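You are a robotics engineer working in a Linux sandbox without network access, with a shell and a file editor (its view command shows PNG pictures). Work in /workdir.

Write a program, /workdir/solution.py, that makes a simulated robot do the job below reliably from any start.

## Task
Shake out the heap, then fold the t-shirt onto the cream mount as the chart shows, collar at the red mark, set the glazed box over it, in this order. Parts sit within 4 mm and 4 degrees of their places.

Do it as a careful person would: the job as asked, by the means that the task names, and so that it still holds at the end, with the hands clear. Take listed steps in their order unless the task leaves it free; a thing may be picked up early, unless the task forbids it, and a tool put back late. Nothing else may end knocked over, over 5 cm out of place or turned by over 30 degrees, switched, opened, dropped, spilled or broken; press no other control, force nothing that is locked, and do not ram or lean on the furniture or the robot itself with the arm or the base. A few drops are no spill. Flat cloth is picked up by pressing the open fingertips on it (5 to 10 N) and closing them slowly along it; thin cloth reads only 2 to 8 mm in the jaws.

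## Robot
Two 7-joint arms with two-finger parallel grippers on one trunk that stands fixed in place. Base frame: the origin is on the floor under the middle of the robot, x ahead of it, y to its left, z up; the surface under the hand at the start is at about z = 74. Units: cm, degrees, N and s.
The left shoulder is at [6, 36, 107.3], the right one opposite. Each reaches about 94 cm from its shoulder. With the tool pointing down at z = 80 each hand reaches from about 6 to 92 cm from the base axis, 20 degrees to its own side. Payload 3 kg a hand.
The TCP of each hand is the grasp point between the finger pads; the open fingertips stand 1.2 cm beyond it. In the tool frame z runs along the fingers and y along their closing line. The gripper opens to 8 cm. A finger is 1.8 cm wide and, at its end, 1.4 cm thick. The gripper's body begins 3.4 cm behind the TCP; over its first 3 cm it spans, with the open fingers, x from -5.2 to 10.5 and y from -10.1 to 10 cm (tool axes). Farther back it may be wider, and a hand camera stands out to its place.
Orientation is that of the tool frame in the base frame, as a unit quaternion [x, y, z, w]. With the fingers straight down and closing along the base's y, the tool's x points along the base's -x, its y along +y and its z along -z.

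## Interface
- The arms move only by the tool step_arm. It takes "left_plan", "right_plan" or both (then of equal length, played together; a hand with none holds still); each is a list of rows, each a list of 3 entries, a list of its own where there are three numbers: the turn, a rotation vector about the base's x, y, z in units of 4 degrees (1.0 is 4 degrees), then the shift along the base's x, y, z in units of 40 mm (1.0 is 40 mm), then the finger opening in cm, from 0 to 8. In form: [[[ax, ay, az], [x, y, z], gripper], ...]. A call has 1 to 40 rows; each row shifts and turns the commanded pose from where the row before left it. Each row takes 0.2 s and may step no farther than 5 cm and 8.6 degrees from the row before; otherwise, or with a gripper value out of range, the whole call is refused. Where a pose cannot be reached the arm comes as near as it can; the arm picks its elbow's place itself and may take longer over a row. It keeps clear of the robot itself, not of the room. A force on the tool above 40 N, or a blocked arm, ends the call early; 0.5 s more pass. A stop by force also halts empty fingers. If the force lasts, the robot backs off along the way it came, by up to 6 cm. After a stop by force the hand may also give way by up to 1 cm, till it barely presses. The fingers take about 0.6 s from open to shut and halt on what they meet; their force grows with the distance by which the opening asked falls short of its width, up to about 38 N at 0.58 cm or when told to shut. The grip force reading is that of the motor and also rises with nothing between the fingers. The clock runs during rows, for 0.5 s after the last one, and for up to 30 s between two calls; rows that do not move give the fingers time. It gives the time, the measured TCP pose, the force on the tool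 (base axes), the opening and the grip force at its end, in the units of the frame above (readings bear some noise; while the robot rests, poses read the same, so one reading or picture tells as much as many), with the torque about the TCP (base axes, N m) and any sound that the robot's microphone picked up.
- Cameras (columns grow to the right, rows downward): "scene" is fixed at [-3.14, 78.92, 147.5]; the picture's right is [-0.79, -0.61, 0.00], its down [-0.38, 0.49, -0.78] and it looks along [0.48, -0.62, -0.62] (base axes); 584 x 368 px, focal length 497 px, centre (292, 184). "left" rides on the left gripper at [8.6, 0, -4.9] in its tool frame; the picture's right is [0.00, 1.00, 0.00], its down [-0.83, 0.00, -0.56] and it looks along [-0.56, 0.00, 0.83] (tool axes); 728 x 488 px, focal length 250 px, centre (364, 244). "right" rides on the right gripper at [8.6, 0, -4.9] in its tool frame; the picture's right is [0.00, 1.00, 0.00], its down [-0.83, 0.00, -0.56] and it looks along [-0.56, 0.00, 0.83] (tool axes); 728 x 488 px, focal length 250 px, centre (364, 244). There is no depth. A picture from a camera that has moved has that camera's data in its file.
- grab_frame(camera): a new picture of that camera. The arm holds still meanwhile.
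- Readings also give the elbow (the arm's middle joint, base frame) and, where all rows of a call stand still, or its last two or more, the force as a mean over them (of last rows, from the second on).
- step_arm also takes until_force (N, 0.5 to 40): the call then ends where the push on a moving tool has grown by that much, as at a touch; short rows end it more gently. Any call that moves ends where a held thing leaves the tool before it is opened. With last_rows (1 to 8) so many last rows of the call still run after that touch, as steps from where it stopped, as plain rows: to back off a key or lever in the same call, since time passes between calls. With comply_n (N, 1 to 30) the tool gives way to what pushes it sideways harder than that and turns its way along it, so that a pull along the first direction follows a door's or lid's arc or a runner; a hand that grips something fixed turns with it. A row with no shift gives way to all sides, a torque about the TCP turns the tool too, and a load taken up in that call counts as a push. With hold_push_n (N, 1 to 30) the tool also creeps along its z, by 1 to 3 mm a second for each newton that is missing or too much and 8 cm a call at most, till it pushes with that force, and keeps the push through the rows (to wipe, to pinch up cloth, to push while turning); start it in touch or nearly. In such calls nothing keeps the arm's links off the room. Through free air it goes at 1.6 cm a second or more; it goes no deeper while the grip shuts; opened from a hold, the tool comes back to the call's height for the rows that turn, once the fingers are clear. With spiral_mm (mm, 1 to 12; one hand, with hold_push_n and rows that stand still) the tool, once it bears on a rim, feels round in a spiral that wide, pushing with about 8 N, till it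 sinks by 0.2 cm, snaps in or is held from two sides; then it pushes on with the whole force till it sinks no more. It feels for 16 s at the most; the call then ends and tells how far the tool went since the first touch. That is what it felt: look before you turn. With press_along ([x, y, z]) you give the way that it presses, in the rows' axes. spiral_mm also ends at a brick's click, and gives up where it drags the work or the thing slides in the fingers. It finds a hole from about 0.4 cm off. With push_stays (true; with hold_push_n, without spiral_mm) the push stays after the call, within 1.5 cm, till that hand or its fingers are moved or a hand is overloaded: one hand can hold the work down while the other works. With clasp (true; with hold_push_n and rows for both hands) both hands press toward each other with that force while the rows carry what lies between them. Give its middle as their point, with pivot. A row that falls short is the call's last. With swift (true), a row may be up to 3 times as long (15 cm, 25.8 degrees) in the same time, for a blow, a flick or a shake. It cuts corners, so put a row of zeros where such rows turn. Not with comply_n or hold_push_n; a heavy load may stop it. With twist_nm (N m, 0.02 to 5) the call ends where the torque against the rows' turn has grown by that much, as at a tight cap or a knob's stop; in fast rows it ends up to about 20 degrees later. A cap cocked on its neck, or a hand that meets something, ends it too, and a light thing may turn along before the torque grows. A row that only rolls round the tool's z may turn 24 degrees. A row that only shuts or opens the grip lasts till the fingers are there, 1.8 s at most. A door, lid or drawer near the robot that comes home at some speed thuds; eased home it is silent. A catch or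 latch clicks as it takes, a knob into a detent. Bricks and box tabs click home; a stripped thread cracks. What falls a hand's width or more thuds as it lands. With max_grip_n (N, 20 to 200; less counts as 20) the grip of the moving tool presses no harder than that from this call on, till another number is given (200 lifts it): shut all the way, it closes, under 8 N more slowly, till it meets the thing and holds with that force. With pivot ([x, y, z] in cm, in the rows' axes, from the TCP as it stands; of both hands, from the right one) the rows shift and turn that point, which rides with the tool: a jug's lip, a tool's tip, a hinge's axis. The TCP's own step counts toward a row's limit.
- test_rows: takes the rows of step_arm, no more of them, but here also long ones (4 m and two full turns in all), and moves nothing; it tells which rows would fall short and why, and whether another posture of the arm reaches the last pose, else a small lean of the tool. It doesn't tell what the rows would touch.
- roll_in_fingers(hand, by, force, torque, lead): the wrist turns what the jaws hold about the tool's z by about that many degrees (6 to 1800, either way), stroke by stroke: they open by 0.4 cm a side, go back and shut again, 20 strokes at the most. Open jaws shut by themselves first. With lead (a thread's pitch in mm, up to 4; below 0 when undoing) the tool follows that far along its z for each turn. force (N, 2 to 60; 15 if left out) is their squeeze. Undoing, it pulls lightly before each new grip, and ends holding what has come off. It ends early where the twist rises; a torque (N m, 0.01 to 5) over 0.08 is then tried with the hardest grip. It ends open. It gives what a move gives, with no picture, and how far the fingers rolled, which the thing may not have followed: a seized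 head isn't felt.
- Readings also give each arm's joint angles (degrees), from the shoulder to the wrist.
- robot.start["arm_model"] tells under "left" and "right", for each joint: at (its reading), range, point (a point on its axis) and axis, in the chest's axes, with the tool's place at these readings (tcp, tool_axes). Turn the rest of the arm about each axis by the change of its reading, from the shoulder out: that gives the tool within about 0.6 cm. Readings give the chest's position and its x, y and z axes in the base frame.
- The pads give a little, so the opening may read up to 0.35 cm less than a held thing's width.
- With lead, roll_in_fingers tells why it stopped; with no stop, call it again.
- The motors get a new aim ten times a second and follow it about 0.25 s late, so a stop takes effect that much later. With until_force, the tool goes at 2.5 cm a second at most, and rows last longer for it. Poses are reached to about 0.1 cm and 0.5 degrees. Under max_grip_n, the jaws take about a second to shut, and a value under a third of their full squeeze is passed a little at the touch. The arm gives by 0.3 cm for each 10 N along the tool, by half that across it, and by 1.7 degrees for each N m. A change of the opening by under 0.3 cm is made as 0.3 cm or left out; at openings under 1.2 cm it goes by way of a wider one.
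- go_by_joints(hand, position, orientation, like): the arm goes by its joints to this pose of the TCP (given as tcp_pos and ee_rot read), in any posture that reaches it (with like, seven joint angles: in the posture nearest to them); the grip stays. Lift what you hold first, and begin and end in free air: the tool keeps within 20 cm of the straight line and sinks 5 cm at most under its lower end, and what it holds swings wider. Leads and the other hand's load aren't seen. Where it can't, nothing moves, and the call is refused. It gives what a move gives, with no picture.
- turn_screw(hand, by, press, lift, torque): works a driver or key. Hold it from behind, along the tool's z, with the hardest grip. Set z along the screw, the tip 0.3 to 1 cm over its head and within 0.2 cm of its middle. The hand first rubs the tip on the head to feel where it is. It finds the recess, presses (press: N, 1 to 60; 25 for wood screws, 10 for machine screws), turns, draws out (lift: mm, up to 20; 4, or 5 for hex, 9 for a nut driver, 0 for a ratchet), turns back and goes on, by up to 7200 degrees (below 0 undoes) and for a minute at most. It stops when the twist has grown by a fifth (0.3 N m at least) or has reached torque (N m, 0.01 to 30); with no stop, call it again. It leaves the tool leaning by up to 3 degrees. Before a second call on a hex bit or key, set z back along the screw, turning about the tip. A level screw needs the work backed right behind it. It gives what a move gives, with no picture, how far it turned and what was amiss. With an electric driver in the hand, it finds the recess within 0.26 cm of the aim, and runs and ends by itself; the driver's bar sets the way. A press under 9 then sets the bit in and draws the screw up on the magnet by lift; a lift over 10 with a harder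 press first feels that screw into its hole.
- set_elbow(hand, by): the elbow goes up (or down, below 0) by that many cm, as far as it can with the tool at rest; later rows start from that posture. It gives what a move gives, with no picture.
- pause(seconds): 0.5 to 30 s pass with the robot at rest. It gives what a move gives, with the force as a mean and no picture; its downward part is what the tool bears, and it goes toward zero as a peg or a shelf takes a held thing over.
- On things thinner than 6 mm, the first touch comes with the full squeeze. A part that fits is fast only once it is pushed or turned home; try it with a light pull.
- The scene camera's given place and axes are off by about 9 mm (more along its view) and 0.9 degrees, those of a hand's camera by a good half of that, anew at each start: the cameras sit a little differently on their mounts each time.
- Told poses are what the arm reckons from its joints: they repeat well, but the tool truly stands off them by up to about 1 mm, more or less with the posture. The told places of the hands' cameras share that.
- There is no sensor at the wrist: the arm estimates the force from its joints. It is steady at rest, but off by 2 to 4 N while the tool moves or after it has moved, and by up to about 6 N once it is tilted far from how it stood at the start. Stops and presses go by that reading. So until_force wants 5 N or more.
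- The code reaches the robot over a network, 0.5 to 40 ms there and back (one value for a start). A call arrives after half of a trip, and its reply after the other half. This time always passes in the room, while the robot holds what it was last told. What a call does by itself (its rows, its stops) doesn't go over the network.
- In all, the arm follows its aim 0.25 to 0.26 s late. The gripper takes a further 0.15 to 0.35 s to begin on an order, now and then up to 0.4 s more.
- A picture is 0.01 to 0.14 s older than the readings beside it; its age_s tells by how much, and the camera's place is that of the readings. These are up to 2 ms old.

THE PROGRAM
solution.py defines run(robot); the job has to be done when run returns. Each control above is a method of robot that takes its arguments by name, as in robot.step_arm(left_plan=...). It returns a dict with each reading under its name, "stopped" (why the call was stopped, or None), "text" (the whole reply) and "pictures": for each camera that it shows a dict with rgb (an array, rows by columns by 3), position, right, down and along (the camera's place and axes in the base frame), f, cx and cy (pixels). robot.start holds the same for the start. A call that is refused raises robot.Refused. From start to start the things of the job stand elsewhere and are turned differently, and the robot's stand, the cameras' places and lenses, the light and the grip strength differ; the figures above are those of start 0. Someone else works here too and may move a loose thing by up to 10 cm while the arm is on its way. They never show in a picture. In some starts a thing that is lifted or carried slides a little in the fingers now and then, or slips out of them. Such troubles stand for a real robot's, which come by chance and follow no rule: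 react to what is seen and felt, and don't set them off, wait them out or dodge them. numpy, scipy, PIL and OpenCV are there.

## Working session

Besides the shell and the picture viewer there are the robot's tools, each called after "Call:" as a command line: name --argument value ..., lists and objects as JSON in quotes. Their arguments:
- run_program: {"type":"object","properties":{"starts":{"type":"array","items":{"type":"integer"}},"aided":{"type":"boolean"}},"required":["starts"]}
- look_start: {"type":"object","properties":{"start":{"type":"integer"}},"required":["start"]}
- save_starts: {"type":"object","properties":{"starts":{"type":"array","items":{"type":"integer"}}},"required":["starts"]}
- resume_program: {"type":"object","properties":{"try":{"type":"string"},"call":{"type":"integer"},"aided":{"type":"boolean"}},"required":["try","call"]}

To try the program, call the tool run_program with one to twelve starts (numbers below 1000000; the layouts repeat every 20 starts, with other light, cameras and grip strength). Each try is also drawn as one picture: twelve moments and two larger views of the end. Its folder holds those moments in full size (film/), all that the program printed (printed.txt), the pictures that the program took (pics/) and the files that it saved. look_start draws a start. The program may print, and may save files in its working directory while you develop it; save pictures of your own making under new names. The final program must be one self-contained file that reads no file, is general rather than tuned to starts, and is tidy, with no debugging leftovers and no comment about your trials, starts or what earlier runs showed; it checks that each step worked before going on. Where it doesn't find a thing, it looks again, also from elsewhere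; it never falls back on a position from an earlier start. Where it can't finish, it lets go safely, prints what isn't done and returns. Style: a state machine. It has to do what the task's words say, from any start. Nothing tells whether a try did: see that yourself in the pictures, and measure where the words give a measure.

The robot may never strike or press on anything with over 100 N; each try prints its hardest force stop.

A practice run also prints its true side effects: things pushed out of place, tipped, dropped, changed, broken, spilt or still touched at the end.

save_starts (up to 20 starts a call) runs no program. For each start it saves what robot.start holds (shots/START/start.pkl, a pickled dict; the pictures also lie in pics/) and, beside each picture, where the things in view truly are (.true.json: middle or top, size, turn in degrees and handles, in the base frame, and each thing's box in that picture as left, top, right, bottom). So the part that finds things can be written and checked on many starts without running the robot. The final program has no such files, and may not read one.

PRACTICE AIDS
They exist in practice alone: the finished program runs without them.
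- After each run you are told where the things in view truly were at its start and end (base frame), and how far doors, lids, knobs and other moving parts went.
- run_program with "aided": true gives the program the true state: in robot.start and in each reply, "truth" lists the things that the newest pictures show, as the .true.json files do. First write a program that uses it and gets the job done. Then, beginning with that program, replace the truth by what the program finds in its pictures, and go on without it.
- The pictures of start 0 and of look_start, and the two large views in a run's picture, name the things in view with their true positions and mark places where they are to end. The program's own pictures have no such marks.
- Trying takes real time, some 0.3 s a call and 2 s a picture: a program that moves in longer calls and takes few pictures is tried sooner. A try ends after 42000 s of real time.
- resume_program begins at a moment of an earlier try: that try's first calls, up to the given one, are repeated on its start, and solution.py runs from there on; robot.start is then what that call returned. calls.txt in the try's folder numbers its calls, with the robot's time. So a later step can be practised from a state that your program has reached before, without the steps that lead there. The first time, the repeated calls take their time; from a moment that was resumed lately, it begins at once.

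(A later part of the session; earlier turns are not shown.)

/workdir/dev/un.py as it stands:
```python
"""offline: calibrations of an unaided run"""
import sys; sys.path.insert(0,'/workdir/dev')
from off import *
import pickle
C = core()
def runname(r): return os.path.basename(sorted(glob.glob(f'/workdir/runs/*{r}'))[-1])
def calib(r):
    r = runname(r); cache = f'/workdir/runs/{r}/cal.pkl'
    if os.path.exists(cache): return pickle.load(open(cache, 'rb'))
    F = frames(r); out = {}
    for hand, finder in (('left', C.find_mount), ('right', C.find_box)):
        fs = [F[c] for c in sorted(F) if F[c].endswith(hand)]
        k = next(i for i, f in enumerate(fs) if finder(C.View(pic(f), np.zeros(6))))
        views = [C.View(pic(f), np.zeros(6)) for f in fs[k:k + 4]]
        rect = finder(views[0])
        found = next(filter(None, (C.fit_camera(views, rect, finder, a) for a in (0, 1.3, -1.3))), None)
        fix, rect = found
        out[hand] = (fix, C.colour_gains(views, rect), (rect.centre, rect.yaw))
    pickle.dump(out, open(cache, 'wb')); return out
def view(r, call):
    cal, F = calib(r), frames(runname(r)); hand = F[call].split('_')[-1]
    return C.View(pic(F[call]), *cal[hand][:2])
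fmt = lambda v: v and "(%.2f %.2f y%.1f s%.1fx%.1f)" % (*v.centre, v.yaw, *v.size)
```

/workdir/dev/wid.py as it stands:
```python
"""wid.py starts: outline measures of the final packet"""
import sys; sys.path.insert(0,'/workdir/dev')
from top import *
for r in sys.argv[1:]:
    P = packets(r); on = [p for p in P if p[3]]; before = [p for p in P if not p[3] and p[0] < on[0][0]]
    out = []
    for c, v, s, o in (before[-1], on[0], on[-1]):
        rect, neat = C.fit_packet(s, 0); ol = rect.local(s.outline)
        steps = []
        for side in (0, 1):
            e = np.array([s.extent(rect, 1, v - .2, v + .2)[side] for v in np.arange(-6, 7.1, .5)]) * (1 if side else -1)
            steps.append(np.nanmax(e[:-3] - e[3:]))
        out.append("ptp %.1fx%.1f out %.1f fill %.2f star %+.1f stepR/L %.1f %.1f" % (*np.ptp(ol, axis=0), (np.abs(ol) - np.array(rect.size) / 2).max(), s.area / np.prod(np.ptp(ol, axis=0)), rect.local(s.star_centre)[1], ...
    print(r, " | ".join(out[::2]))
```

```bash
cd /workdir; cd dev; S="1072 1073 1074 1075 1076 1077 1078 1079 1080 1081 1082 1083"; python3 top.py $S 2>&1 | tail -3; python3 wid.py $S | cut -d'|' -f2 | paste <(echo $S | tr ' ' '\n') -
```

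```text
1072	 ptp 17.8x14.3 out 0.5 fill 0.91 star +0.7 stepR/L 1.5 0.1
1073	 ptp 17.2x16.2 out 0.8 fill 0.87 star -0.0 stepR/L 0.6 0.4
1074	 ptp 17.8x15.8 out 0.4 fill 0.92 star +0.6 stepR/L 0.4 1.6
1075	 ptp 17.8x16.0 out 0.3 fill 0.93 star +0.0 stepR/L 0.3 0.5
1076	 ptp 16.8x15.8 out 0.6 fill 0.91 star -0.4 stepR/L 0.0 0.4
1077	 ptp 17.0x15.4 out 0.7 fill 0.90 star -0.7 stepR/L 0.9 0.9
1078	 ptp 18.4x15.0 out 0.4 fill 0.93 star +0.3 stepR/L 0.0 0.6
1079	 ptp 17.7x14.9 out 0.6 fill 0.90 star -0.6 stepR/L 0.3 0.5
1080	 ptp 16.7x16.5 out 0.9 fill 0.88 star +0.4 stepR/L 0.4 0.4
1081	 ptp 18.2x15.0 out 0.5 fill 0.91 star +1.0 stepR/L 0.2 0.6
1082	 ptp 17.7x15.3 out 0.7 fill 0.89 star +1.1 stepR/L 1.4 0.4
1083	 ptp 17.2x15.1 out 0.5 fill 0.93 star +0.7 stepR/L 0.0 0.2
```

View /workdir/pics/t.png

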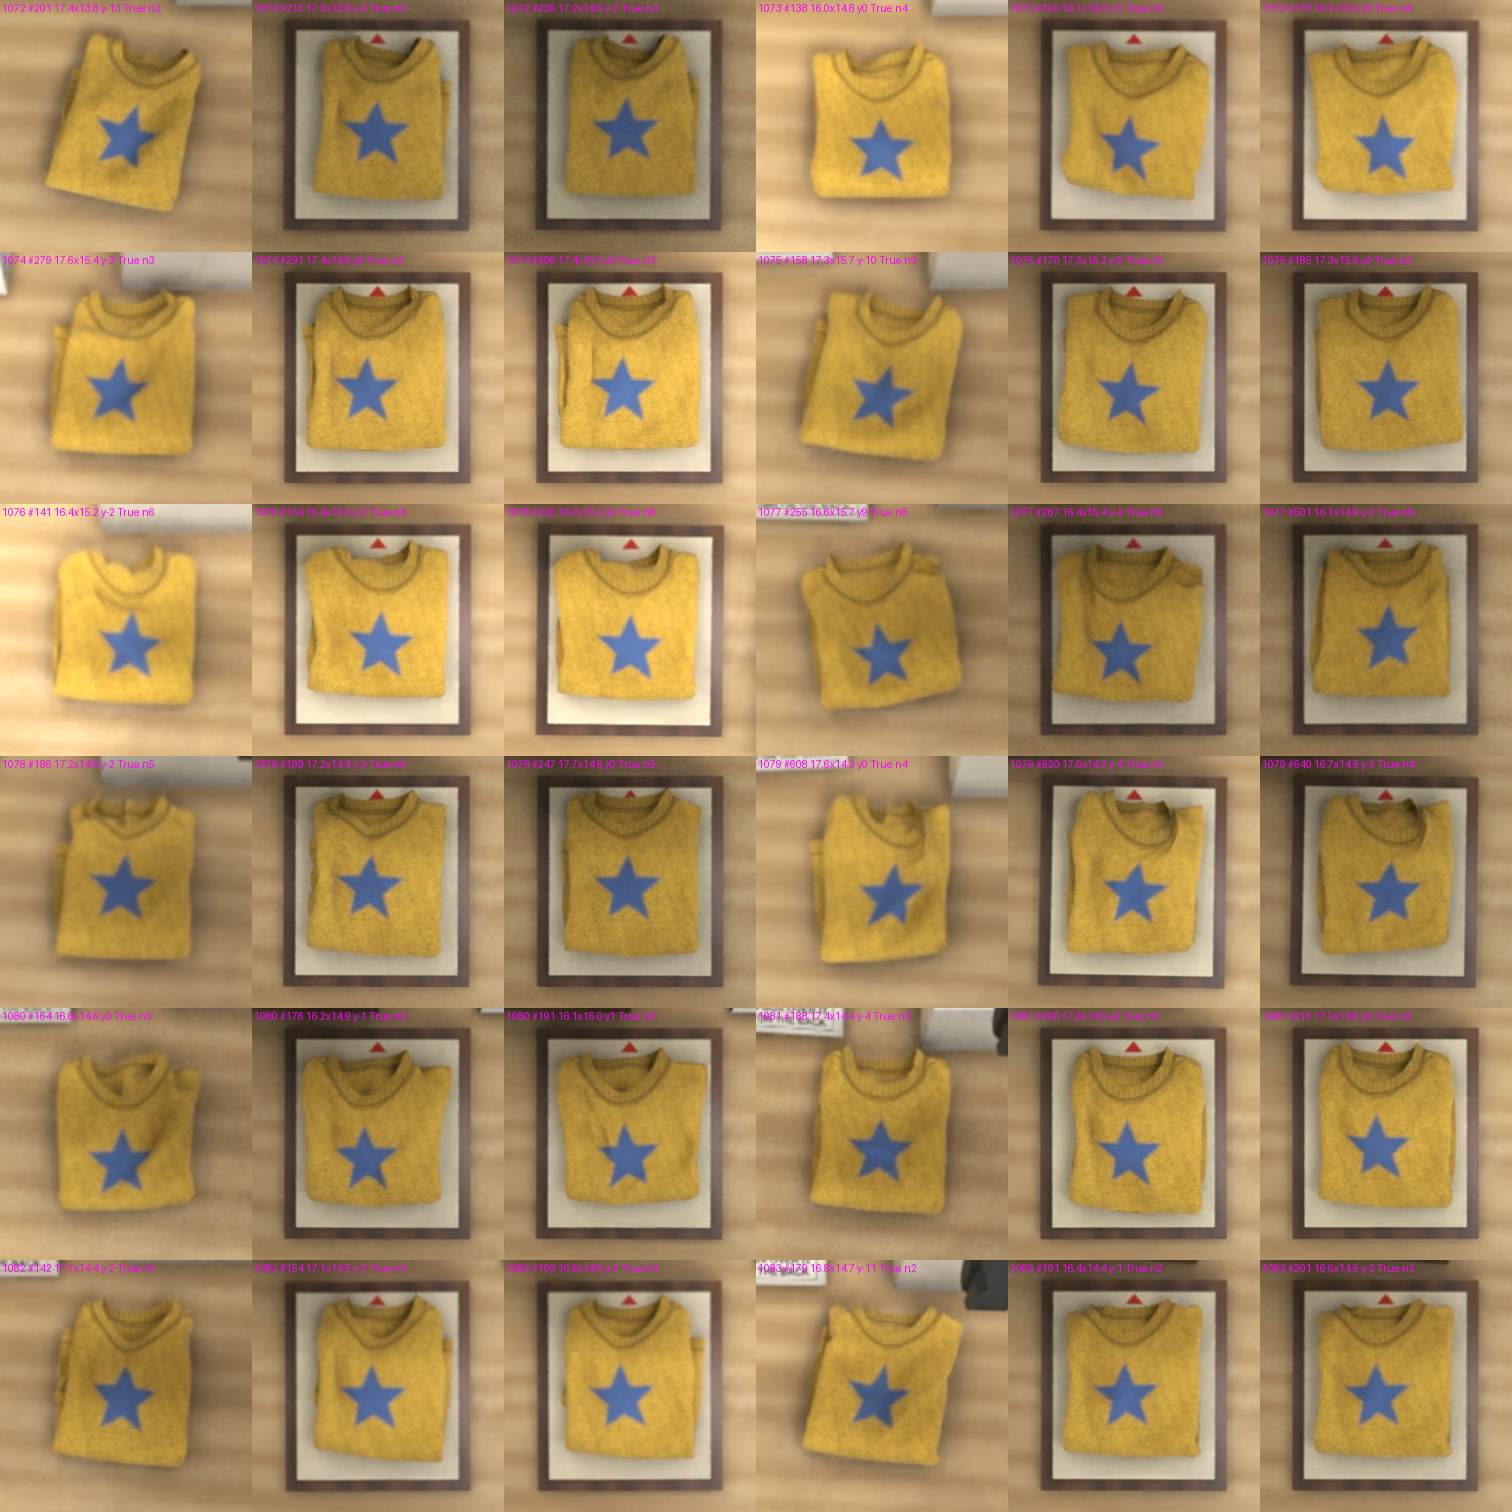

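```bash
cd /workdir; cat src/*.py | diff - solution.py && echo same; wc -l src/*.py; cat src/a_base.py src/h_run.py src/g_box.py
```

```text
same
  101 src/a_base.py
  217 src/b_see.py
  168 src/c_cloth.py
  174 src/d_move.py
  116 src/e_job.py
  449 src/f_shirt.py
  148 src/g_box.py
   68 src/h_run.py
 1441 total
"""Shake out a t-shirt, fold it onto the mount of a box frame and set the glazed box over it.

Units are cm, degrees, N and s, in the base frame. The shirt is spread face down on the table, with
its collar toward the robot. Its sides are folded in, and its upper half is turned over onto the
lower one, which leaves it face up as the chart shows. Then it is drawn onto the mount.
"""
import math
from collections import Counter
from contextlib import suppress
from dataclasses import dataclass, replace
from itertools import permutations, product

import cv2
import numpy as np
from scipy.ndimage import binary_dilation, binary_fill_holes, distance_transform_edt, gaussian_filter, map_coordinates
from scipy.optimize import least_squares
from scipy.spatial.transform import Rotation as Rot
from scipy.stats import theilslopes

HANDS = ("left", "right")
SIDE = {"left": 1, "right": -1}
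OTHER = {"left": "right", "right": "left"}
SHOULDER = {hand: np.array([6.0, 36.0 * side, 107.3]) for hand, side in SIDE.items()}
UP = np.array([0.0, 0.0, 1.0])

TABLE = 74.0
BACK_TOP = TABLE + 0.9
MOUNT_TOP = TABLE + 1.5
MOUNT_SIZE = (22.0, 19.0)
BOX_SIZE = (24.8, 21.8)
BOX_HEIGHT = 7.0
BOX_WALL = 1.2


class Trouble(Exception):
    """A step did not work."""


# ---------------------------------------------------------------- geometry

def about(axis, angle):
    return Rot.from_rotvec(np.asarray(axis, float) / np.linalg.norm(axis) * angle, degrees=True)


def tool(yaw=0.0, pitch=0.0, roll=0.0):
    """Fingers down, camera toward the robot. Pitch swings the tips to -x, roll to +y; then yaw."""
    return Rot.from_euler("ZXY", [yaw, roll, pitch], degrees=True) * Rot.from_quat([0, 1, 0, 0])


def heading(angle):
    return np.array([math.cos(math.radians(angle)), math.sin(math.radians(angle))])


def angle_of(v):
    return math.degrees(math.atan2(v[1], v[0]))


def wrap(angle, period=360.0, near=0.0):
    return (angle - near + period / 2) % period - period / 2 + near


def norm(v):
    return np.linalg.norm(v, axis=-1)


def at(xy, z):
    xy = np.asarray(xy, float)[..., :2]
    return np.concatenate([xy, np.full(xy.shape[:-1], z)[..., None]], axis=-1)


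@dataclass
class Rect:
    """A rectangle whose first side runs along yaw; slope is how it rises along its two sides."""
    centre: np.ndarray
    yaw: float
    size: tuple
    z: float
    slope: tuple = (0.0, 0.0)

    @property
    def axes(self):
        return np.array([heading(self.yaw), heading(self.yaw + 90)])

    def world(self, local):
        return self.centre + np.asarray(local, float) @ self.axes

    def local(self, points):
        return (np.asarray(points, float)[..., :2] - self.centre) @ self.axes.T

    def place(self, local):
        """Points of the rectangle's plane, with their heights."""
        return at(self.world(local), self.z + np.dot(local, self.slope))

    def holds(self, points, margin=0.0):
        return (np.abs(self.local(points)) < np.array(self.size) / 2 + margin).all(axis=-1)

    def border(self, count):
        """Points along the four sides and their outward normals, in the rectangle's own axes."""
        half, along = np.array(self.size) / 2, np.linspace(-0.88, 0.88, count)[:, None]
        normals = np.array([[1.0, 0], [0, 1], [-1, 0], [0, -1]])
        return np.vstack([(n + along * n[::-1]) * half for n in normals]), np.repeat(normals, count, axis=0)

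    # ---- when a step has failed

    def release_all(self):
        """Puts down the cloth that the hands hold, over the table, and takes them up and apart."""
        arms = self.arms
        arms.forget()
        shut = [hand for hand in HANDS if arms.gap[hand] == 0]
        drop = min((arms.pose[hand][2] for hand in shut), default=0) - MOUNT_TOP - 2.5
        if drop > 5 and any(0.08 < arms.read(hand, "finger_gap") < 0.75 for hand in shut):
            with suppress(Trouble):
                arms.shift(shut, step=4.5, x=self.front + 16 - np.mean([arms.pose[hand][0] for hand in shut]), z=-drop).send()
        arms.still(HANDS, gap=3.5).shift(HANDS, step=1.5, z=2.5)
        self.withdraw(HANDS)
        for hand in sorted(HANDS, key=lambda hand: -arms.pose[hand][0]):  # where one arm is stuck, both stop
            self.withdraw([hand])

    def withdraw(self, hands):
        """Takes the hands up and to their own sides."""
        arms = self.arms
        arms.line({hand: within_reach(hand, moved(arms.pose[hand], z=max(0.0, TABLE + 14 - arms.pose[hand][2]))) for hand in hands}, step=3)
        aside = {hand: SIDE[hand] * np.clip(20 + (self.middle - arms.pose[hand][1]) * SIDE[hand], 0, 25) for hand in hands}
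        arms.line({hand: within_reach(hand, moved(arms.pose[hand], y=y)) for hand, y in aside.items()}, step=4.9).send()

    def recover(self, state):
        """Frees the hands; returns the state from which to go on after this one has failed."""
        for step in (self.release_all, self.untwist):
            with suppress(Trouble):
                step()
        spreading = state in (self.shake_out, self.spread, self.lay_by_hem, self.turn_over)
        folding = state in (self.fold_sides, self.slide_strip, self.fold_top, self.smooth_collar, self.carry_shirt)
        if (spreading or folding) and self.failed[state.__name__] % 4 == 0:  # begins anew
            self.tail = None
            return self.sort_out
        if spreading:
            self.spreads += 1
            return self.sort_out
        if state in (self.slide_strip, self.fold_top):
            return self.fold_sides
        return self.check_box if state in (self.set_box, self.clear_box) else state

    def undone(self, state):
        """What is left of the job in this state."""
        if state in (self.fetch_box, self.set_box, self.clear_box, self.check_box):
            return "the box is not set over the shirt"
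        return "the shirt is not folded onto the mount, and the box is not set over it"

    def work(self):
        """Goes from state to state till the job is done, or till trying on is of no use."""
        state = self.survey
        while state:
            name = state.__name__
            self.visits[name] += 1
            if self.failed[name] >= MOST_FAILURES or self.visits[name] > MOST_BOX_VISITS.get(name, MOST_VISITS):
                print(f"Not done: {self.undone(state)}.")
                return
            try:
                state = state()
                self.failed[name] = 0
            except (Trouble, ValueError) as trouble:  # the latter where a picture holds nothing to measure
                print(f"{name}: {trouble}")
                self.failed[name] += 1
                state = self.recover(state)
        print("Done: the folded shirt lies on the mount, under the box.")


def run(robot):
    Job(robot).work()

    # ---- the box

    def grip_wall(self, hand, box, facing, pitch=0.0):
        """Takes the rim in the middle of the wall that faces this way; returns the box as last seen."""
        arms = self.arms

        def grip(seen, lift, lean):
            normal = wrap(seen.yaw, 90, facing)
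            outward = seen.axes @ heading(normal)
            spot = seen.place(outward * np.subtract(seen.size, BOX_WALL) / 2)
            return pose(spot, spot[2] + grip_height(pitch) + lift, normal - 90, lean, math.degrees(outward @ seen.slope))

        box = fit_rect(self.look(hand, grip(box, 5, 28), gap=4), box, sides=2)
        if not box:
            raise Trouble("the box is no longer where it was seen")
        arms.line({hand: grip(box, 3, pitch)}).still([hand]).play()
        arms.line({hand: grip(box, 0, pitch)}, step=0.7).still([hand]).still([hand], gap=0).play()
        if abs(arms.read(hand, "finger_gap") - BOX_WALL) > 0.4:
            raise Trouble("the rim is not between the fingers")
        return box

    def slide_box(self, hand, box, route):
        """Slides the gripped box through (centre, turn from its first yaw) waypoints, tipped a little so it can't jam."""
        start, arm = self.arms.pose[hand], self.arms.pose[hand][:2] - box.centre
        here = np.append(box.centre, 0.0)
        self.arms.line({hand: start + BOX_TIP}, step=0.4)
        for centre, turn in route:
            there = np.append(centre, turn)
            rows = math.ceil(max(norm((there - here)[:2]) / 2.5, abs(there[2] - here[2]) / 7, 0.5))
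            for x, y, angle in np.linspace(here, there, rows + 1)[1:]:
                xy = [x, y] + norm(arm) * heading(angle_of(arm) + angle)
                self.arms.row({hand: pose(xy, start[2], start[3] + angle, start[4]) + BOX_TIP})
            here = there
        self.arms.play()
        if self.arms.read(hand, "finger_gap") < 0.6:
            raise Trouble("the box slipped from the fingers")
        self.box = replace(box, centre=here[:2], yaw=box.yaw + here[2])

    def leave_box(self, hand, lower=0.85):
        """Lowers the box, which is still a little tipped, and lets go of it."""
        arms = self.arms
        arms.line({hand: arms.pose[hand] - lower * BOX_TIP}, step=0.3).still([hand], gap=3.5).shift([hand], z=5, step=2.5).play()

    def park_box(self):
        """Slides the box into the far right corner, long wall to the robot: that frees the table for the shirt."""
        corner = np.array([self.back - BOX_SIZE[1] / 2 - 2, self.bay[1]])
        box, view = self.find("right", find_box, self.box.centre, 38, "box")
        self.box, askew = box, wrap(90 - box.yaw, 180)
        if box.centre[0] > corner[0] - 2.5 and box.centre[1] < corner[1] + 5:
            view = self.look("right", camera_over((self.front + 22, self.middle - 5), TABLE + 42, pitch=10))
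            self.far = free_depth(view, self.front, self.right + 3, self.middle + 28)
            return self.sort_out
        if box.centre[0] > self.bay[0] + 4 or (norm(box.centre - self.bay) < 3 and abs(askew) < 10):
            box = self.grip_wall("right", box, 180)
            askew = wrap(askew, 90)
            self.slide_box("right", box, [((box.centre[0], corner[1]), askew), (corner, askew)])
        else:
            facing = wrap(box.yaw, 90, 100)
            box = self.grip_wall("right", box, facing)
            turn = wrap(askew, 180, 135 - facing)
            clear, square = (box.centre[0], min(box.centre[1], self.bay[1] + 3)), max(0, 90 - facing)
            route = [(clear, 0), (clear, square), (self.bay, square), (self.bay, turn)]
            self.slide_box("right", box, route + [(corner, turn)] if facing + turn > 135 else route)
        self.leave_box("right")
        return self.park_box

    def fetch_box(self):
        """Slides the box out of its corner to where the left hand can take its long wall."""
        self.untwist()
        box = self.box = self.find("right", find_box, self.box.centre, 38, "box")[0]
        if box.centre[0] > self.front + 26 and box.centre[1] < self.bay[1] + 12:
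            facing = wrap(box.yaw, 90, 180 if box.centre[0] > self.bay[0] + 4 else 110)
            box = self.grip_wall("right", box, facing)
            turn = 90 - facing
            route = [(self.bay, 0), (self.bay, turn), (self.bay + [-11, 3], turn), (self.bay + BOX_FETCHED, turn)]
            self.slide_box("right", box, route)
            self.leave_box("right")
        return self.set_box

    def tilted(self, foot, z, yaw, angle):
        """The left hand's pose when the box stands on its right lower edge, whose middle is at foot."""
        rim = [0, BOX_SIZE[1] - BOX_WALL / 2, BOX_HEIGHT + grip_height(CARRY_PITCH)]
        offset = (about(UP, yaw) * about([1, 0, 0], angle)).apply(rim)
        return {"left": pose(foot + offset[:2], z + offset[2], yaw, CARRY_PITCH, angle)}

    def set_box(self):
        """Brings the box beside the mount with the left hand, and sets it over the shirt from there."""
        view = self.see_mount()
        if self.shape.strayed(self.mount, view) > 0.5:
            return self.centre_shirt
        self.travel({"right": pose((self.front + 20, self.right - 18), TABLE + 32, 20)}).play()
        self.box, _ = self.find("left", find_box, self.box.centre, 38, "box")
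        box = self.grip_wall("left", self.box, wrap(self.box.yaw, 180) + 90, CARRY_PITCH)
        self.slide_box("left", box, [(self.mount.world(BOX_BESIDE), wrap(self.mount.yaw - box.yaw, 180))])
        self.hoist_box()
        return self.check_box

    def hoist_box(self):
        """The rim gives too little hold to carry the box level: it is tipped up, carried hanging and tipped down.

        Still slightly tipped, it is then stirred in a shrinking spiral, so that it drops round the mount.
        """
        arms, yaw, across, steep = self.arms, self.mount.yaw, self.mount.axes[1], 70
        foot, seat = self.mount.world([BOX_BESIDE, (0, 0)]) - across * BOX_SIZE[1] / 2
        for angle in (4, 8, *range(13, steep, 6), steep, steep, steep):
            arms.row(self.tilted(foot, TABLE - 0.15 * min(1, angle / 8), yaw, angle))
        arms.line(self.tilted(foot, BACK_TOP + 1, yaw, steep), step=0.7)
        arms.line(self.tilted(seat + 0.3 * across, BACK_TOP + 1, yaw, steep), step=2.0).still(["left"], rows=2)
        for angle in (*range(steep, 10, -4), 8, 6, 6, 6):
            height, inward = np.interp(angle, [25, 58, steep], [-0.2, 0, 0.7]), np.interp(angle, [10, 30], [0, 0.3])
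            arms.row(self.tilted(seat + inward * across, BACK_TOP + height, yaw, angle))
        for share in np.linspace(0, 1, 20):
            arms.row(self.tilted(seat + (0.5 - 0.35 * share) * heading(-90 + 855 * share), BACK_TOP - 0.2, yaw, 6))
        arms.row(self.tilted(seat + 0.2 * across, BACK_TOP - 0.2, yaw, 6)).play_or_back_out("left")
        for angle in (4.5, 3, 2, 1.5, 1, 0.4, 0.4):
            arms.row(self.tilted(seat + 0.2 * across, BACK_TOP - 0.2 * angle / 6, yaw, angle))
        with suppress(Trouble):  # a touch ends it; check_box tells what it rests on
            arms.send(until_force=18)
        self.box = replace(self.box, centre=self.mount.centre)
        self.leave_box("left", lower=0)

    def check_box(self):
        """Measures the rim: the box is set where it stands level on the back, round the mount and the unmoved shirt."""
        box, _ = self.find("left", lambda view: find_box(view, BACK_TOP, sides=2), self.box.centre, 36, "box")
        views = [self.look("left", camera_over(box.centre + offset, box.z + 24)) for offset in ((-4, 8), (4, 0), (-4, -8))]
        share, box = max((fit_rim(views, replace(box, yaw=wrap(box.yaw + turn, 180))) for turn in (0, 90)), key=lambda fit: fit[0])
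        if share < 0.6:
            raise Trouble("the views of the box do not agree")
        self.box, mount = box, self.mount
        raised = box.z + np.abs(box.slope) @ BOX_SIZE / 2 - BOX_HEIGHT - BACK_TOP
        if norm(box.centre - mount.centre) < 0.8 and abs(box.yaw - mount.yaw) < 3 and raised < 0.35:
            return None if self.shape.strayed(mount, views[1]) < 0.7 + 0.15 * self.visits["clear_box"] else self.clear_box
        return self.clear_box if mount.holds(box.world(box.border(24)[0]), margin=2.5).any() else self.set_box

    def clear_box(self):
        """Takes the box off the mount, so that the shirt can be checked: tips it up and slides it away on its lower edge."""
        arms, mount = self.arms, self.mount
        box = self.grip_wall("left", self.box, self.box.yaw + 90, CARRY_PITCH)
        foot = box.place((0, BOX_HEIGHT * box.slope[1] - BOX_SIZE[1] / 2)) - BOX_HEIGHT * UP
        angle, edge = max(17, math.degrees(box.slope[1]) + 7), mount.axes[1] * BOX_SIZE[1] / 2
        arms.line(self.tilted(foot[:2], foot[2] + 0.5, box.yaw, angle), step=0.8)  # with its whole weight it could drag the mount
        arms.line(self.tilted(mount.world(BOX_BESIDE) - edge, TABLE, mount.yaw, angle), step=1.5, turn=2)
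        arms.line(self.tilted(mount.world(BOX_BESIDE) - edge, TABLE, mount.yaw, 2), step=1.2)
        arms.line(self.tilted(self.bay + BOX_FETCHED - edge, TABLE, mount.yaw, 2), step=2.5).play()
        self.box, self.nudges = Rect(self.bay + BOX_FETCHED, mount.yaw, BOX_SIZE, TABLE + BOX_HEIGHT), 0
        self.leave_box("left")
        return self.centre_shirt
```

```bash
cd /workdir; cat src/e_job.py; sed -n 1,240p src/f_shirt.py
```

```text
# ---------------------------------------------------------------- the job

ELBOW_UP = [-7, -12, 0, 125, 0, 67, -7]  # joint angles, alike for both arms
ELBOW_OUT = [-50, 35, 72, 136, -50, 44, 59]
CARRY_PITCH = 10.0  # leaning the hand keeps the elbow from folding to its limit
BOX_TIP = np.array([0, 0, 0.75, 0, 0, 2.0])  # the change of a hand's pose that tips the box for sliding
BOX_FETCHED = (-12, 14)  # where both hands reach the box, from the bay in which it is turned
BOX_BESIDE = (-3, -27)  # where it is tipped up, from the mount
GRIPPER_BODY = [(x, y, -3.4) for x, half in ((-5.2, 10), (3.5, 10), (10.5, 5)) for y in np.linspace(-half, half, 21)]
SHUT_DRAG = 1.65  # shutting fingers draw the whole shirt along by this much
CARRY_SHEAR = 1.0  # pinching the folded shirt by its left side shifts its collar to the left by this much
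NEAREST_X = 21.5  # two hands side by side, with their cameras outward, stay clear of the trunk up to here
LENGTHWISE = 0  # the shirt was laid by its hem, with its collar toward the robot
CROSSWISE = 180  # it was laid by two tips, with its lowest corner toward the robot
MOST_FAILURES = 10  # of one state in a row
MOST_VISITS = 60  # of one state in all
MOST_BOX_VISITS = {"park_box": 16, "set_box": 10, "clear_box": 8}


def grip_height(pitch):
    """How far above the rim the TCP stays, so that the inner finger clears the glass."""
    return 0.15 + 0.8 * math.sin(math.radians(pitch))


class Job:
    """Each state is a method that does one step, checks it and returns the next state."""

    def __init__(self, robot):
        self.robot, self.arms = robot, Arms(robot)
        self.fix, self.gains = {hand: np.zeros(6) for hand in HANDS}, {hand: 1.0 for hand in HANDS}
        self.tail = None  # the direction in which the shirt's lowest corner came to lie
        self.middle = 0.0  # the y of the work place
        self.spreads = self.hem_tries = self.nudges = self.strokes = 0
        self.visits = Counter()  # by state
        self.failed = Counter()  # by state, since it last worked

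    # ---- looking

    def view(self, hand):
        return View(self.robot.grab_frame(camera=hand)["pictures"][hand], self.fix[hand], self.gains[hand])

    def travel(self, poses, gap=None):
        """Queues a way to these poses that stays above what stands on the table."""
        arms, safe = self.arms, TABLE + 13
        low = [hand for hand in poses if arms.pose[hand][2] < safe - 1]
        if low:
            arms.line({hand: within_reach(hand, moved(arms.pose[hand], z=safe - arms.pose[hand][2])) for hand in low}, step=4.5)
        arms.line({hand: within_reach(hand, moved(p, z=max(0.0, safe - p[2]))) for hand, p in poses.items()}, gap)
        if any(p[2] < safe for p in poses.values()):
            arms.line(poses, step=4.5)
        return arms

    def untwist(self):
        """Takes an arm that has wound itself up back to its plain posture, high above the table."""
        arms, high = self.arms, {hand: pose((54, 42 * side), TABLE + 37, 0) for hand, side in SIDE.items()}

        def wound():
            return [hand for hand in HANDS if np.abs(arms.read(hand, "joint angles")[2:5:2]).max() > 45 or arms.elbow_out(hand) < -4]

        if wound():
            self.travel(high).send()
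        for hand in wound():
            arms.take_posture(hand, ELBOW_UP)

    def spread_elbows(self):
        """Brings both hands over the work place with the elbows swung outward, so that they can work close together."""
        self.travel(self.pair_at(self.front + 27, TABLE + 14, 32)).play()
        for hand in HANDS:
            if abs(self.arms.elbow_out(hand) - 17) > 3:
                self.arms.take_posture(hand, ELBOW_OUT)

    def look(self, hand, where, gap=8, **others):
        self.travel({hand: within_reach(hand, where), **others}, gap).still([hand]).send()
        return self.view(hand)

    def look_at(self, hand, xy, height, **others):
        """A picture from above a place; one that is far off is seen aslant."""
        ahead = max(0.0, xy[0] - 56)
        return self.look(hand, camera_over((xy[0] - ahead, xy[1]), TABLE + height, pitch=22 - ahead / 2), **others)

    def find(self, hand, finder, near, height, name, **others):
        """Looks for a rectangle from above a place, then from round about it; returns it and the view."""
        for offset in ((0, 0), (4, 12), (4, -12), (-8, 0)):
            view = self.look_at(hand, np.add(near, offset), height, **others)
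            rect = finder(view)
            if rect:
                return rect, view
        raise Trouble(f"the {name} is not to be seen")

    def calibrate(self, hand, finder, near, name):
        """Learns how the hand's camera sits from four views of a rectangle; returns that and the views."""
        rect, first = self.find(hand, finder, near, 44, name)
        aside = 2.0 * (self.failed["survey"] % 4)
        views = [first] + [self.look(hand, camera_over(rect.centre + offset - aside, rect.z + height + aside, -SIDE[hand] * yaw))
                           for yaw, height, offset in ((170, 31, (2, -6)), (85, 25, (5, 0)), (0, 31, (-3, 7)))]
        found = next(filter(None, (fit_camera(views, rect, finder, along) for along in (0, 1.3, -1.3))), None)
        if not found:
            raise Trouble(f"the {hand} camera's views do not agree")
        self.fix[hand], rect = found
        self.gains[hand] = self.gains[hand] * colour_gains(views, rect)
        return rect, [View(view.picture, self.fix[hand], self.gains[hand]) for view in views]

    def survey(self):
        starts = {"left": (45, 55), "right": (45, -8)}
        self.travel({hand: camera_over(xy, TABLE + 44) for hand, xy in starts.items()}, gap=8).play()
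        self.mount, _ = self.calibrate("left", find_mount, starts["left"], "mount")
        self.box, views = self.calibrate("right", find_box, starts["right"], "box")
        self.front, self.right, self.back = table_edges(views)
        if not (self.front < self.mount.centre[0] - 8 and self.back > self.front + 55 and self.right < self.box.centre[1] - 6):
            raise Trouble("the table's edges are not to be seen")
        self.middle = max(self.right + 22.5, 0.0)
        self.bay = np.array([self.front + 30, self.right + 12])
        self.shirt_y = self.mount.centre[1] - 33
        return self.park_box

    # ---- handling cloth

    def rest(self, hand):
        return {hand: pose((self.front + 22, self.middle + 44 * SIDE[hand]), TABLE + 30, 0)}

    def see_shirt(self, height=0.4):
        """The shirt's outline from above where it was left, else from other places along the table."""
        self.untwist()
        for y in (self.shirt_y, self.middle + 30, self.middle, self.mount.centre[1]):
            hand = "left" if y > self.middle + 12 else "right"
            view = self.look(hand, camera_over((self.front + 15, y), TABLE + 38), **self.rest(OTHER[hand]))
            shape = Shape(view, TABLE + height, self.far + 2)
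            if shape.whole:
                self.shirt_y = y
                return shape
        raise Trouble("the shirt is not to be seen")

    def overreach(self, *poses):
        """By how much a hand in these poses would reach into the chart or the parked box."""
        x, y, z = np.vstack([where[:3] + tool(*where[3:]).apply(GRIPPER_BODY) for where in poses]).T
        limit = self.far + 0.36 * (z - TABLE)
        at_box = (z < self.box.z + 0.6) & (y < self.box.centre[1] + BOX_SIZE[0] / 2 + 2)
        limit = np.where(at_box, np.minimum(limit, self.box.centre[0] - BOX_SIZE[1] / 2), limit)
        return np.where(y < self.mount.centre[1] - 4, x + 1.0 - limit, -100.0).max()

    def has_room(self, bites):
        return self.overreach(*(bite.pose(lift=-0.6) for bite in bites.values())) < 0.1

    def drawn_in(self, bite):
        """The bite, moved toward the robot where the hand would otherwise reach too far."""
        return replace(bite, spot=bite.spot - [max(0.0, self.overreach(bite.pose(lift=-0.6))), 0])

    def approach(self, bites):
        """Queues the way to above the bites; two hands come in from their own sides."""
        arms, hovers = self.arms, {hand: bite.pose(lift=6) for hand, bite in bites.items()}
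        opening = max(bite.opening for bite in bites.values())
        if len(bites) == 1:
            (hand, hover), = hovers.items()
            return self.travel({hand: moved(hover, z=6), **self.rest(OTHER[hand])}, opening).line(hovers)
        apart = max(0.0, 13 - (hovers["left"] - hovers["right"])[1] / 2)
        arms.line({hand: within_reach(hand, moved(p, y=apart * SIDE[hand], z=2)) for hand, p in hovers.items()}, opening, 4.9, 8.5)
        return arms.line(hovers, step=4, turn=8)

    def choose(self, options, then=None):
        """The first set of bites that the hands can reach, together with the move that is to follow."""
        options = [bites for bites in options if self.has_room(bites)]
        self.untwist()
        if any(len(bites) == 2 for bites in options):
            self.spread_elbows()
        for bites in options:
            self.approach(bites).line({hand: bite.pose(lift=-0.6) for hand, bite in bites.items()})
            if then:
                then()
            if self.arms.reachable():
                return bites
        raise Trouble("the hands can't get at the cloth")

    def pinch(self, bites, shape=None):
        """Presses the fingers on the cloth and shuts them slowly; with a shape, first checks that it still lies so."""
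        arms, hands = self.arms, list(bites)
        self.approach(bites)
        if shape:
            arms.still(hands).play()
            if not all(shape.matches(self.view(hand), bite.spot) for hand, bite in bites.items()):
                raise Trouble("the shirt is no longer where it was seen")
        arms.line({hand: bite.pose(lift=1.5) for hand, bite in bites.items()}, step=3.5)
        arms.line({hand: bite.pose() for hand, bite in bites.items()}).play()
        arms.still(hands, rows=3)
        for gap in np.linspace(arms.gap[hands[0]], 0, 7)[1:]:
            arms.still(hands, gap)
        try:
            arms.still(hands).send(hold_push_n=7)
        except Trouble:  # a stop by force halts the fingers
            arms.shift(hands, z=0.2).still(hands, gap=0).send()
        self.check_hold(hands)

    def check_hold(self, hands):
        if any(self.arms.read(hand, "finger_gap") < 0.08 for hand in hands):
            raise Trouble("the cloth is not between the fingers")

    def leave(self, hands, wipe=(), opening=2.6):
        """Queues rows that open the fingers a little, wipe the pinched edge flat, and take the hands up and apart."""
        arms, apart = self.arms, 9 * (len(hands) - 1)
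        arms.still(hands, gap=opening).line({hand: moved(arms.pose[hand], *wipe) for hand in hands}, step=1.3).shift(hands, step=1.5, z=3)
        return arms.line({hand: within_reach(hand, moved(arms.pose[hand], y=apart * SIDE[hand], z=8)) for hand in hands}, step=4.9)

    def let_go(self, hands, wipe=(), opening=2.6):
        self.check_hold(hands)
        self.leave(hands, wipe, opening).send()

    def let_go_aside(self):
        """Opens the left hand while its inner finger stays put, so that the folded shirt is not pushed back."""
        start = self.arms.pose["left"]
        for gap in range(1, 7):
            self.arms.row({"left": moved(start, *(gap / 2 * heading(start[3] + 90)), 0.1 * gap)}, gap)
        self.leave(["left"], opening=6).send()

    def press_slide(self, hand, start, xy, yaw):
        """Presses the open fingertips on folded cloth and slides it: a little too far and back, as its layers give."""
        arms, way = self.arms, (xy - start[:2]) / max(norm(xy - start[:2]), 0.3)
        turn = np.clip(yaw - start[3], -4, 4)
        self.untwist()
        self.travel({hand: moved(start, z=3), **self.rest(OTHER[hand])}, gap=8).line({hand: start}, step=1.2).play()
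        arms.still([hand], rows=3)
        for beyond in (1.0, 0.5):
            arms.still([hand]).line({hand: pose(xy + 0.7 * beyond * way, arms.pose[hand][2], yaw + beyond * turn)}, step=0.4, turn=2)
        arms.still([hand], rows=2).send(hold_push_n=8)
        arms.shift([hand], step=2, z=4).play()

    def shake(self, hands):
        self.arms.still(hands)
        for way in (5, -10, 10, -5):
            self.arms.row({hand: moved(self.arms.pose[hand], z=way) for hand in hands})
        self.arms.still(hands).play()
        self.check_hold(hands)

    def loose_bites(self, hand, tip, pointing):
        """Ways to pinch up a tip of the cloth, with what each costs in straying from the best one."""
        spot = tip - 3.2 * heading(pointing)
        spot[0] = max(spot[0], self.front + 2)
        for yaw in (0, 45, 90, 135):
            outward = wrap(90 - yaw * SIDE[hand], 180, pointing)
            bite = self.drawn_in(Bite(spot, outward, -yaw * SIDE[hand], opening=4.5, floor=self.floor_at(spot)))
            yield abs(outward - pointing) + 0.4 * yaw + 20 * norm(bite.spot - spot), bite

    def pair_at(self, x, z, span, yaw=0.0, lean=0.0):
        """Both hands side by side over the middle of the work place; lean takes the wrists away from the robot."""
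        pitch, roll = lean * heading(yaw)
        return {hand: pose((x, self.middle + side * span / 2), z, -side * yaw, pitch, -side * roll) for hand, side in SIDE.items()}

    def farthest_pair(self, limit, *rest):
        """The pair of poses at this x, or as far out as the chart and the box allow."""
        return self.pair_at(limit - max(0.0, self.overreach(*self.pair_at(limit, *rest).values())), *rest)

    def hang_pair(self, x, z, stretch, yaw, lean):
        """Queues the way up to where the cloth hangs between the hands; returns the distance between them."""
        arms = self.arms
        span = norm((arms.pose["left"] - arms.pose["right"])[:2]) + stretch
        arms.shift(HANDS, step=3.5, x=max(0.0, 31 - min(p[0] for p in arms.pose.values())), z=6)
        arms.line(self.pair_at(x, z, span, yaw, lean))
        return span

    # ---- spreading the shirt

    def sort_out(self):
        """Looks at the shirt and picks the move that brings it nearer to lying flat and face down."""
        if self.box.centre[0] < self.bay[0]:
            return self.park_box
        self.shape = shape = self.see_shirt(1.5 if self.tail is None else 0.6)
        self.folds, self.nudges = {}, 0
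        if self.tail is None:
            return self.shake_out
        if self.tail == LENGTHWISE:
            if self.lies_flat(shape):
                return self.turn_over if shape.star > 2 else self.fold_sides
            self.tips = [shape.corner(250), shape.corner(110)]
        else:
            self.hem = self.tail == CROSSWISE and shape.hem()
            if self.hem and self.hem_tries < 2 and any(map(self.has_room, self.hem_bites())):
                return self.lay_by_hem
            tip = shape.corner(self.tail)
            other = shape.outline[norm(shape.outline - tip[0]).argmax()]
            self.tips = sorted([tip, shape.corner(angle_of(other - tip[0]), other)], key=lambda corner: corner[0][1])
        return self.spread if self.spreads < 3 and norm(self.tips[0][0] - self.tips[1][0]) > 28 else self.shake_out

    def lies_flat(self, shape):
        self.frame, short, misfit = fit_shirt(shape, {}, self.front)
        sleeves = shape.extent(self.frame, 1, 17, 34)
        return (max(misfit) < 1.5 and abs(short) < 2.0 and abs(self.frame.yaw - 180) < 12
                and min(-sleeves[0], sleeves[1]) > SHIRT_HALF_WIDTH + 1.4)

    def shake_out(self):
        """Lifts the shirt by a tip, shakes it and trails it along the table, so that its lowest corner comes out."""
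        arms, shape = self.arms, self.shape
        ways = [self.tail] if self.tail else (90, 135, 180, 225, 270)
        tip, pointing = max((shape.corner(way) for way in ways), key=lambda corner: norm(corner[0] - shape.centre))
        hand = "left" if tip[1] > self.middle else "right"
        options = sorted(self.loose_bites(hand, tip, pointing), key=lambda option: option[0])
        self.pinch(self.choose({hand: bite} for _, bite in options))
        side, x = SIDE[hand], self.front + 17
        self.spreads, self.hem_tries, self.tail = 0, 0, 90 * side
        arms.line({hand: moved(arms.pose[hand], x=0.3 * (x - arms.pose[hand][0]), z=12)}, step=4)
        arms.line({hand: pose((x, self.middle + 22 * side), TABLE + 45, -60 * side, 15)})
        self.shake([hand])
        self.shirt_y = self.middle
        arms.shift([hand], z=-4).line({hand: pose((x, self.middle - 18 * side), TABLE + 2.5, -90 * side)}, step=5.5).play()
        self.let_go([hand])
        return self.sort_out

    def spread(self):
        """Hangs the shirt from its last lowest corner and the one farthest from that; in the end these are the sleeves."""
        arms, (right, left) = self.arms, self.tips
        options = sorted(product(self.loose_bites("left", *left), self.loose_bites("right", *right)), key=lambda o: o[0][0] + o[1][0])
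        self.spreads += 1

        def hang():
            return self.hang_pair(self.front + 16, TABLE + 37, 1.2, 0, 10)

        self.pinch(self.choose(({"left": a, "right": b} for (_, a), (_, b) in options), hang))
        self.hem_tries, self.tail, span = 0, CROSSWISE, hang()
        self.shake(HANDS)
        self.shirt_y = self.middle
        arms.line(self.pair_at(self.front + 2, TABLE + 28, span, lean=25)).still(HANDS)
        arms.line(self.farthest_pair(self.front + 28.5, TABLE + 2.5, span, 0, 5), step=4.5).play()
        self.let_go(HANDS)
        return self.sort_out

    def hem_bites(self):
        """Ways to take the hem by its two corners."""
        corners, outward = self.hem
        corners = sorted(corners, key=lambda tip: -tip[1])
        for depth in (2.5, 4):
            bites = {}
            for hand, tip, other in zip(HANDS, corners, corners[::-1]):
                spot = tip - depth * heading(outward) - 1.5 * heading(angle_of(tip - other))
                spot[0] = max(spot[0], self.front + 1.3)
                bites[hand] = Bite(spot, outward, -90 * SIDE[hand], opening=depth + 1.2)
            yield bites

    def lay_by_hem(self):
        """Hangs the shirt from its hem, shakes it and lays it away from the robot."""
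        arms, yaw = self.arms, 90
        self.hem_tries += 1

        def hang():
            return self.hang_pair(self.front + 13, TABLE + 39, 0.7, yaw, 15)

        def lay(span):
            end = self.farthest_pair(self.front + 32, TABLE + 2.3, span, yaw, -18)
            start = max(19.5, end["left"][0] - 31)
            arms.line(self.pair_at(start, TABLE + 36, span, yaw, 25), step=4).still(HANDS)
            arms.line(self.pair_at(start + 8, TABLE + 25, span, yaw, 22), step=4)
            return arms.line(end, step=4)

        self.pinch(self.choose(self.hem_bites(), lambda: lay(hang())))
        self.spreads, self.tail, span = 0, LENGTHWISE, hang()
        self.shake(HANDS)
        lay(span).play()
        self.let_go(HANDS)
```

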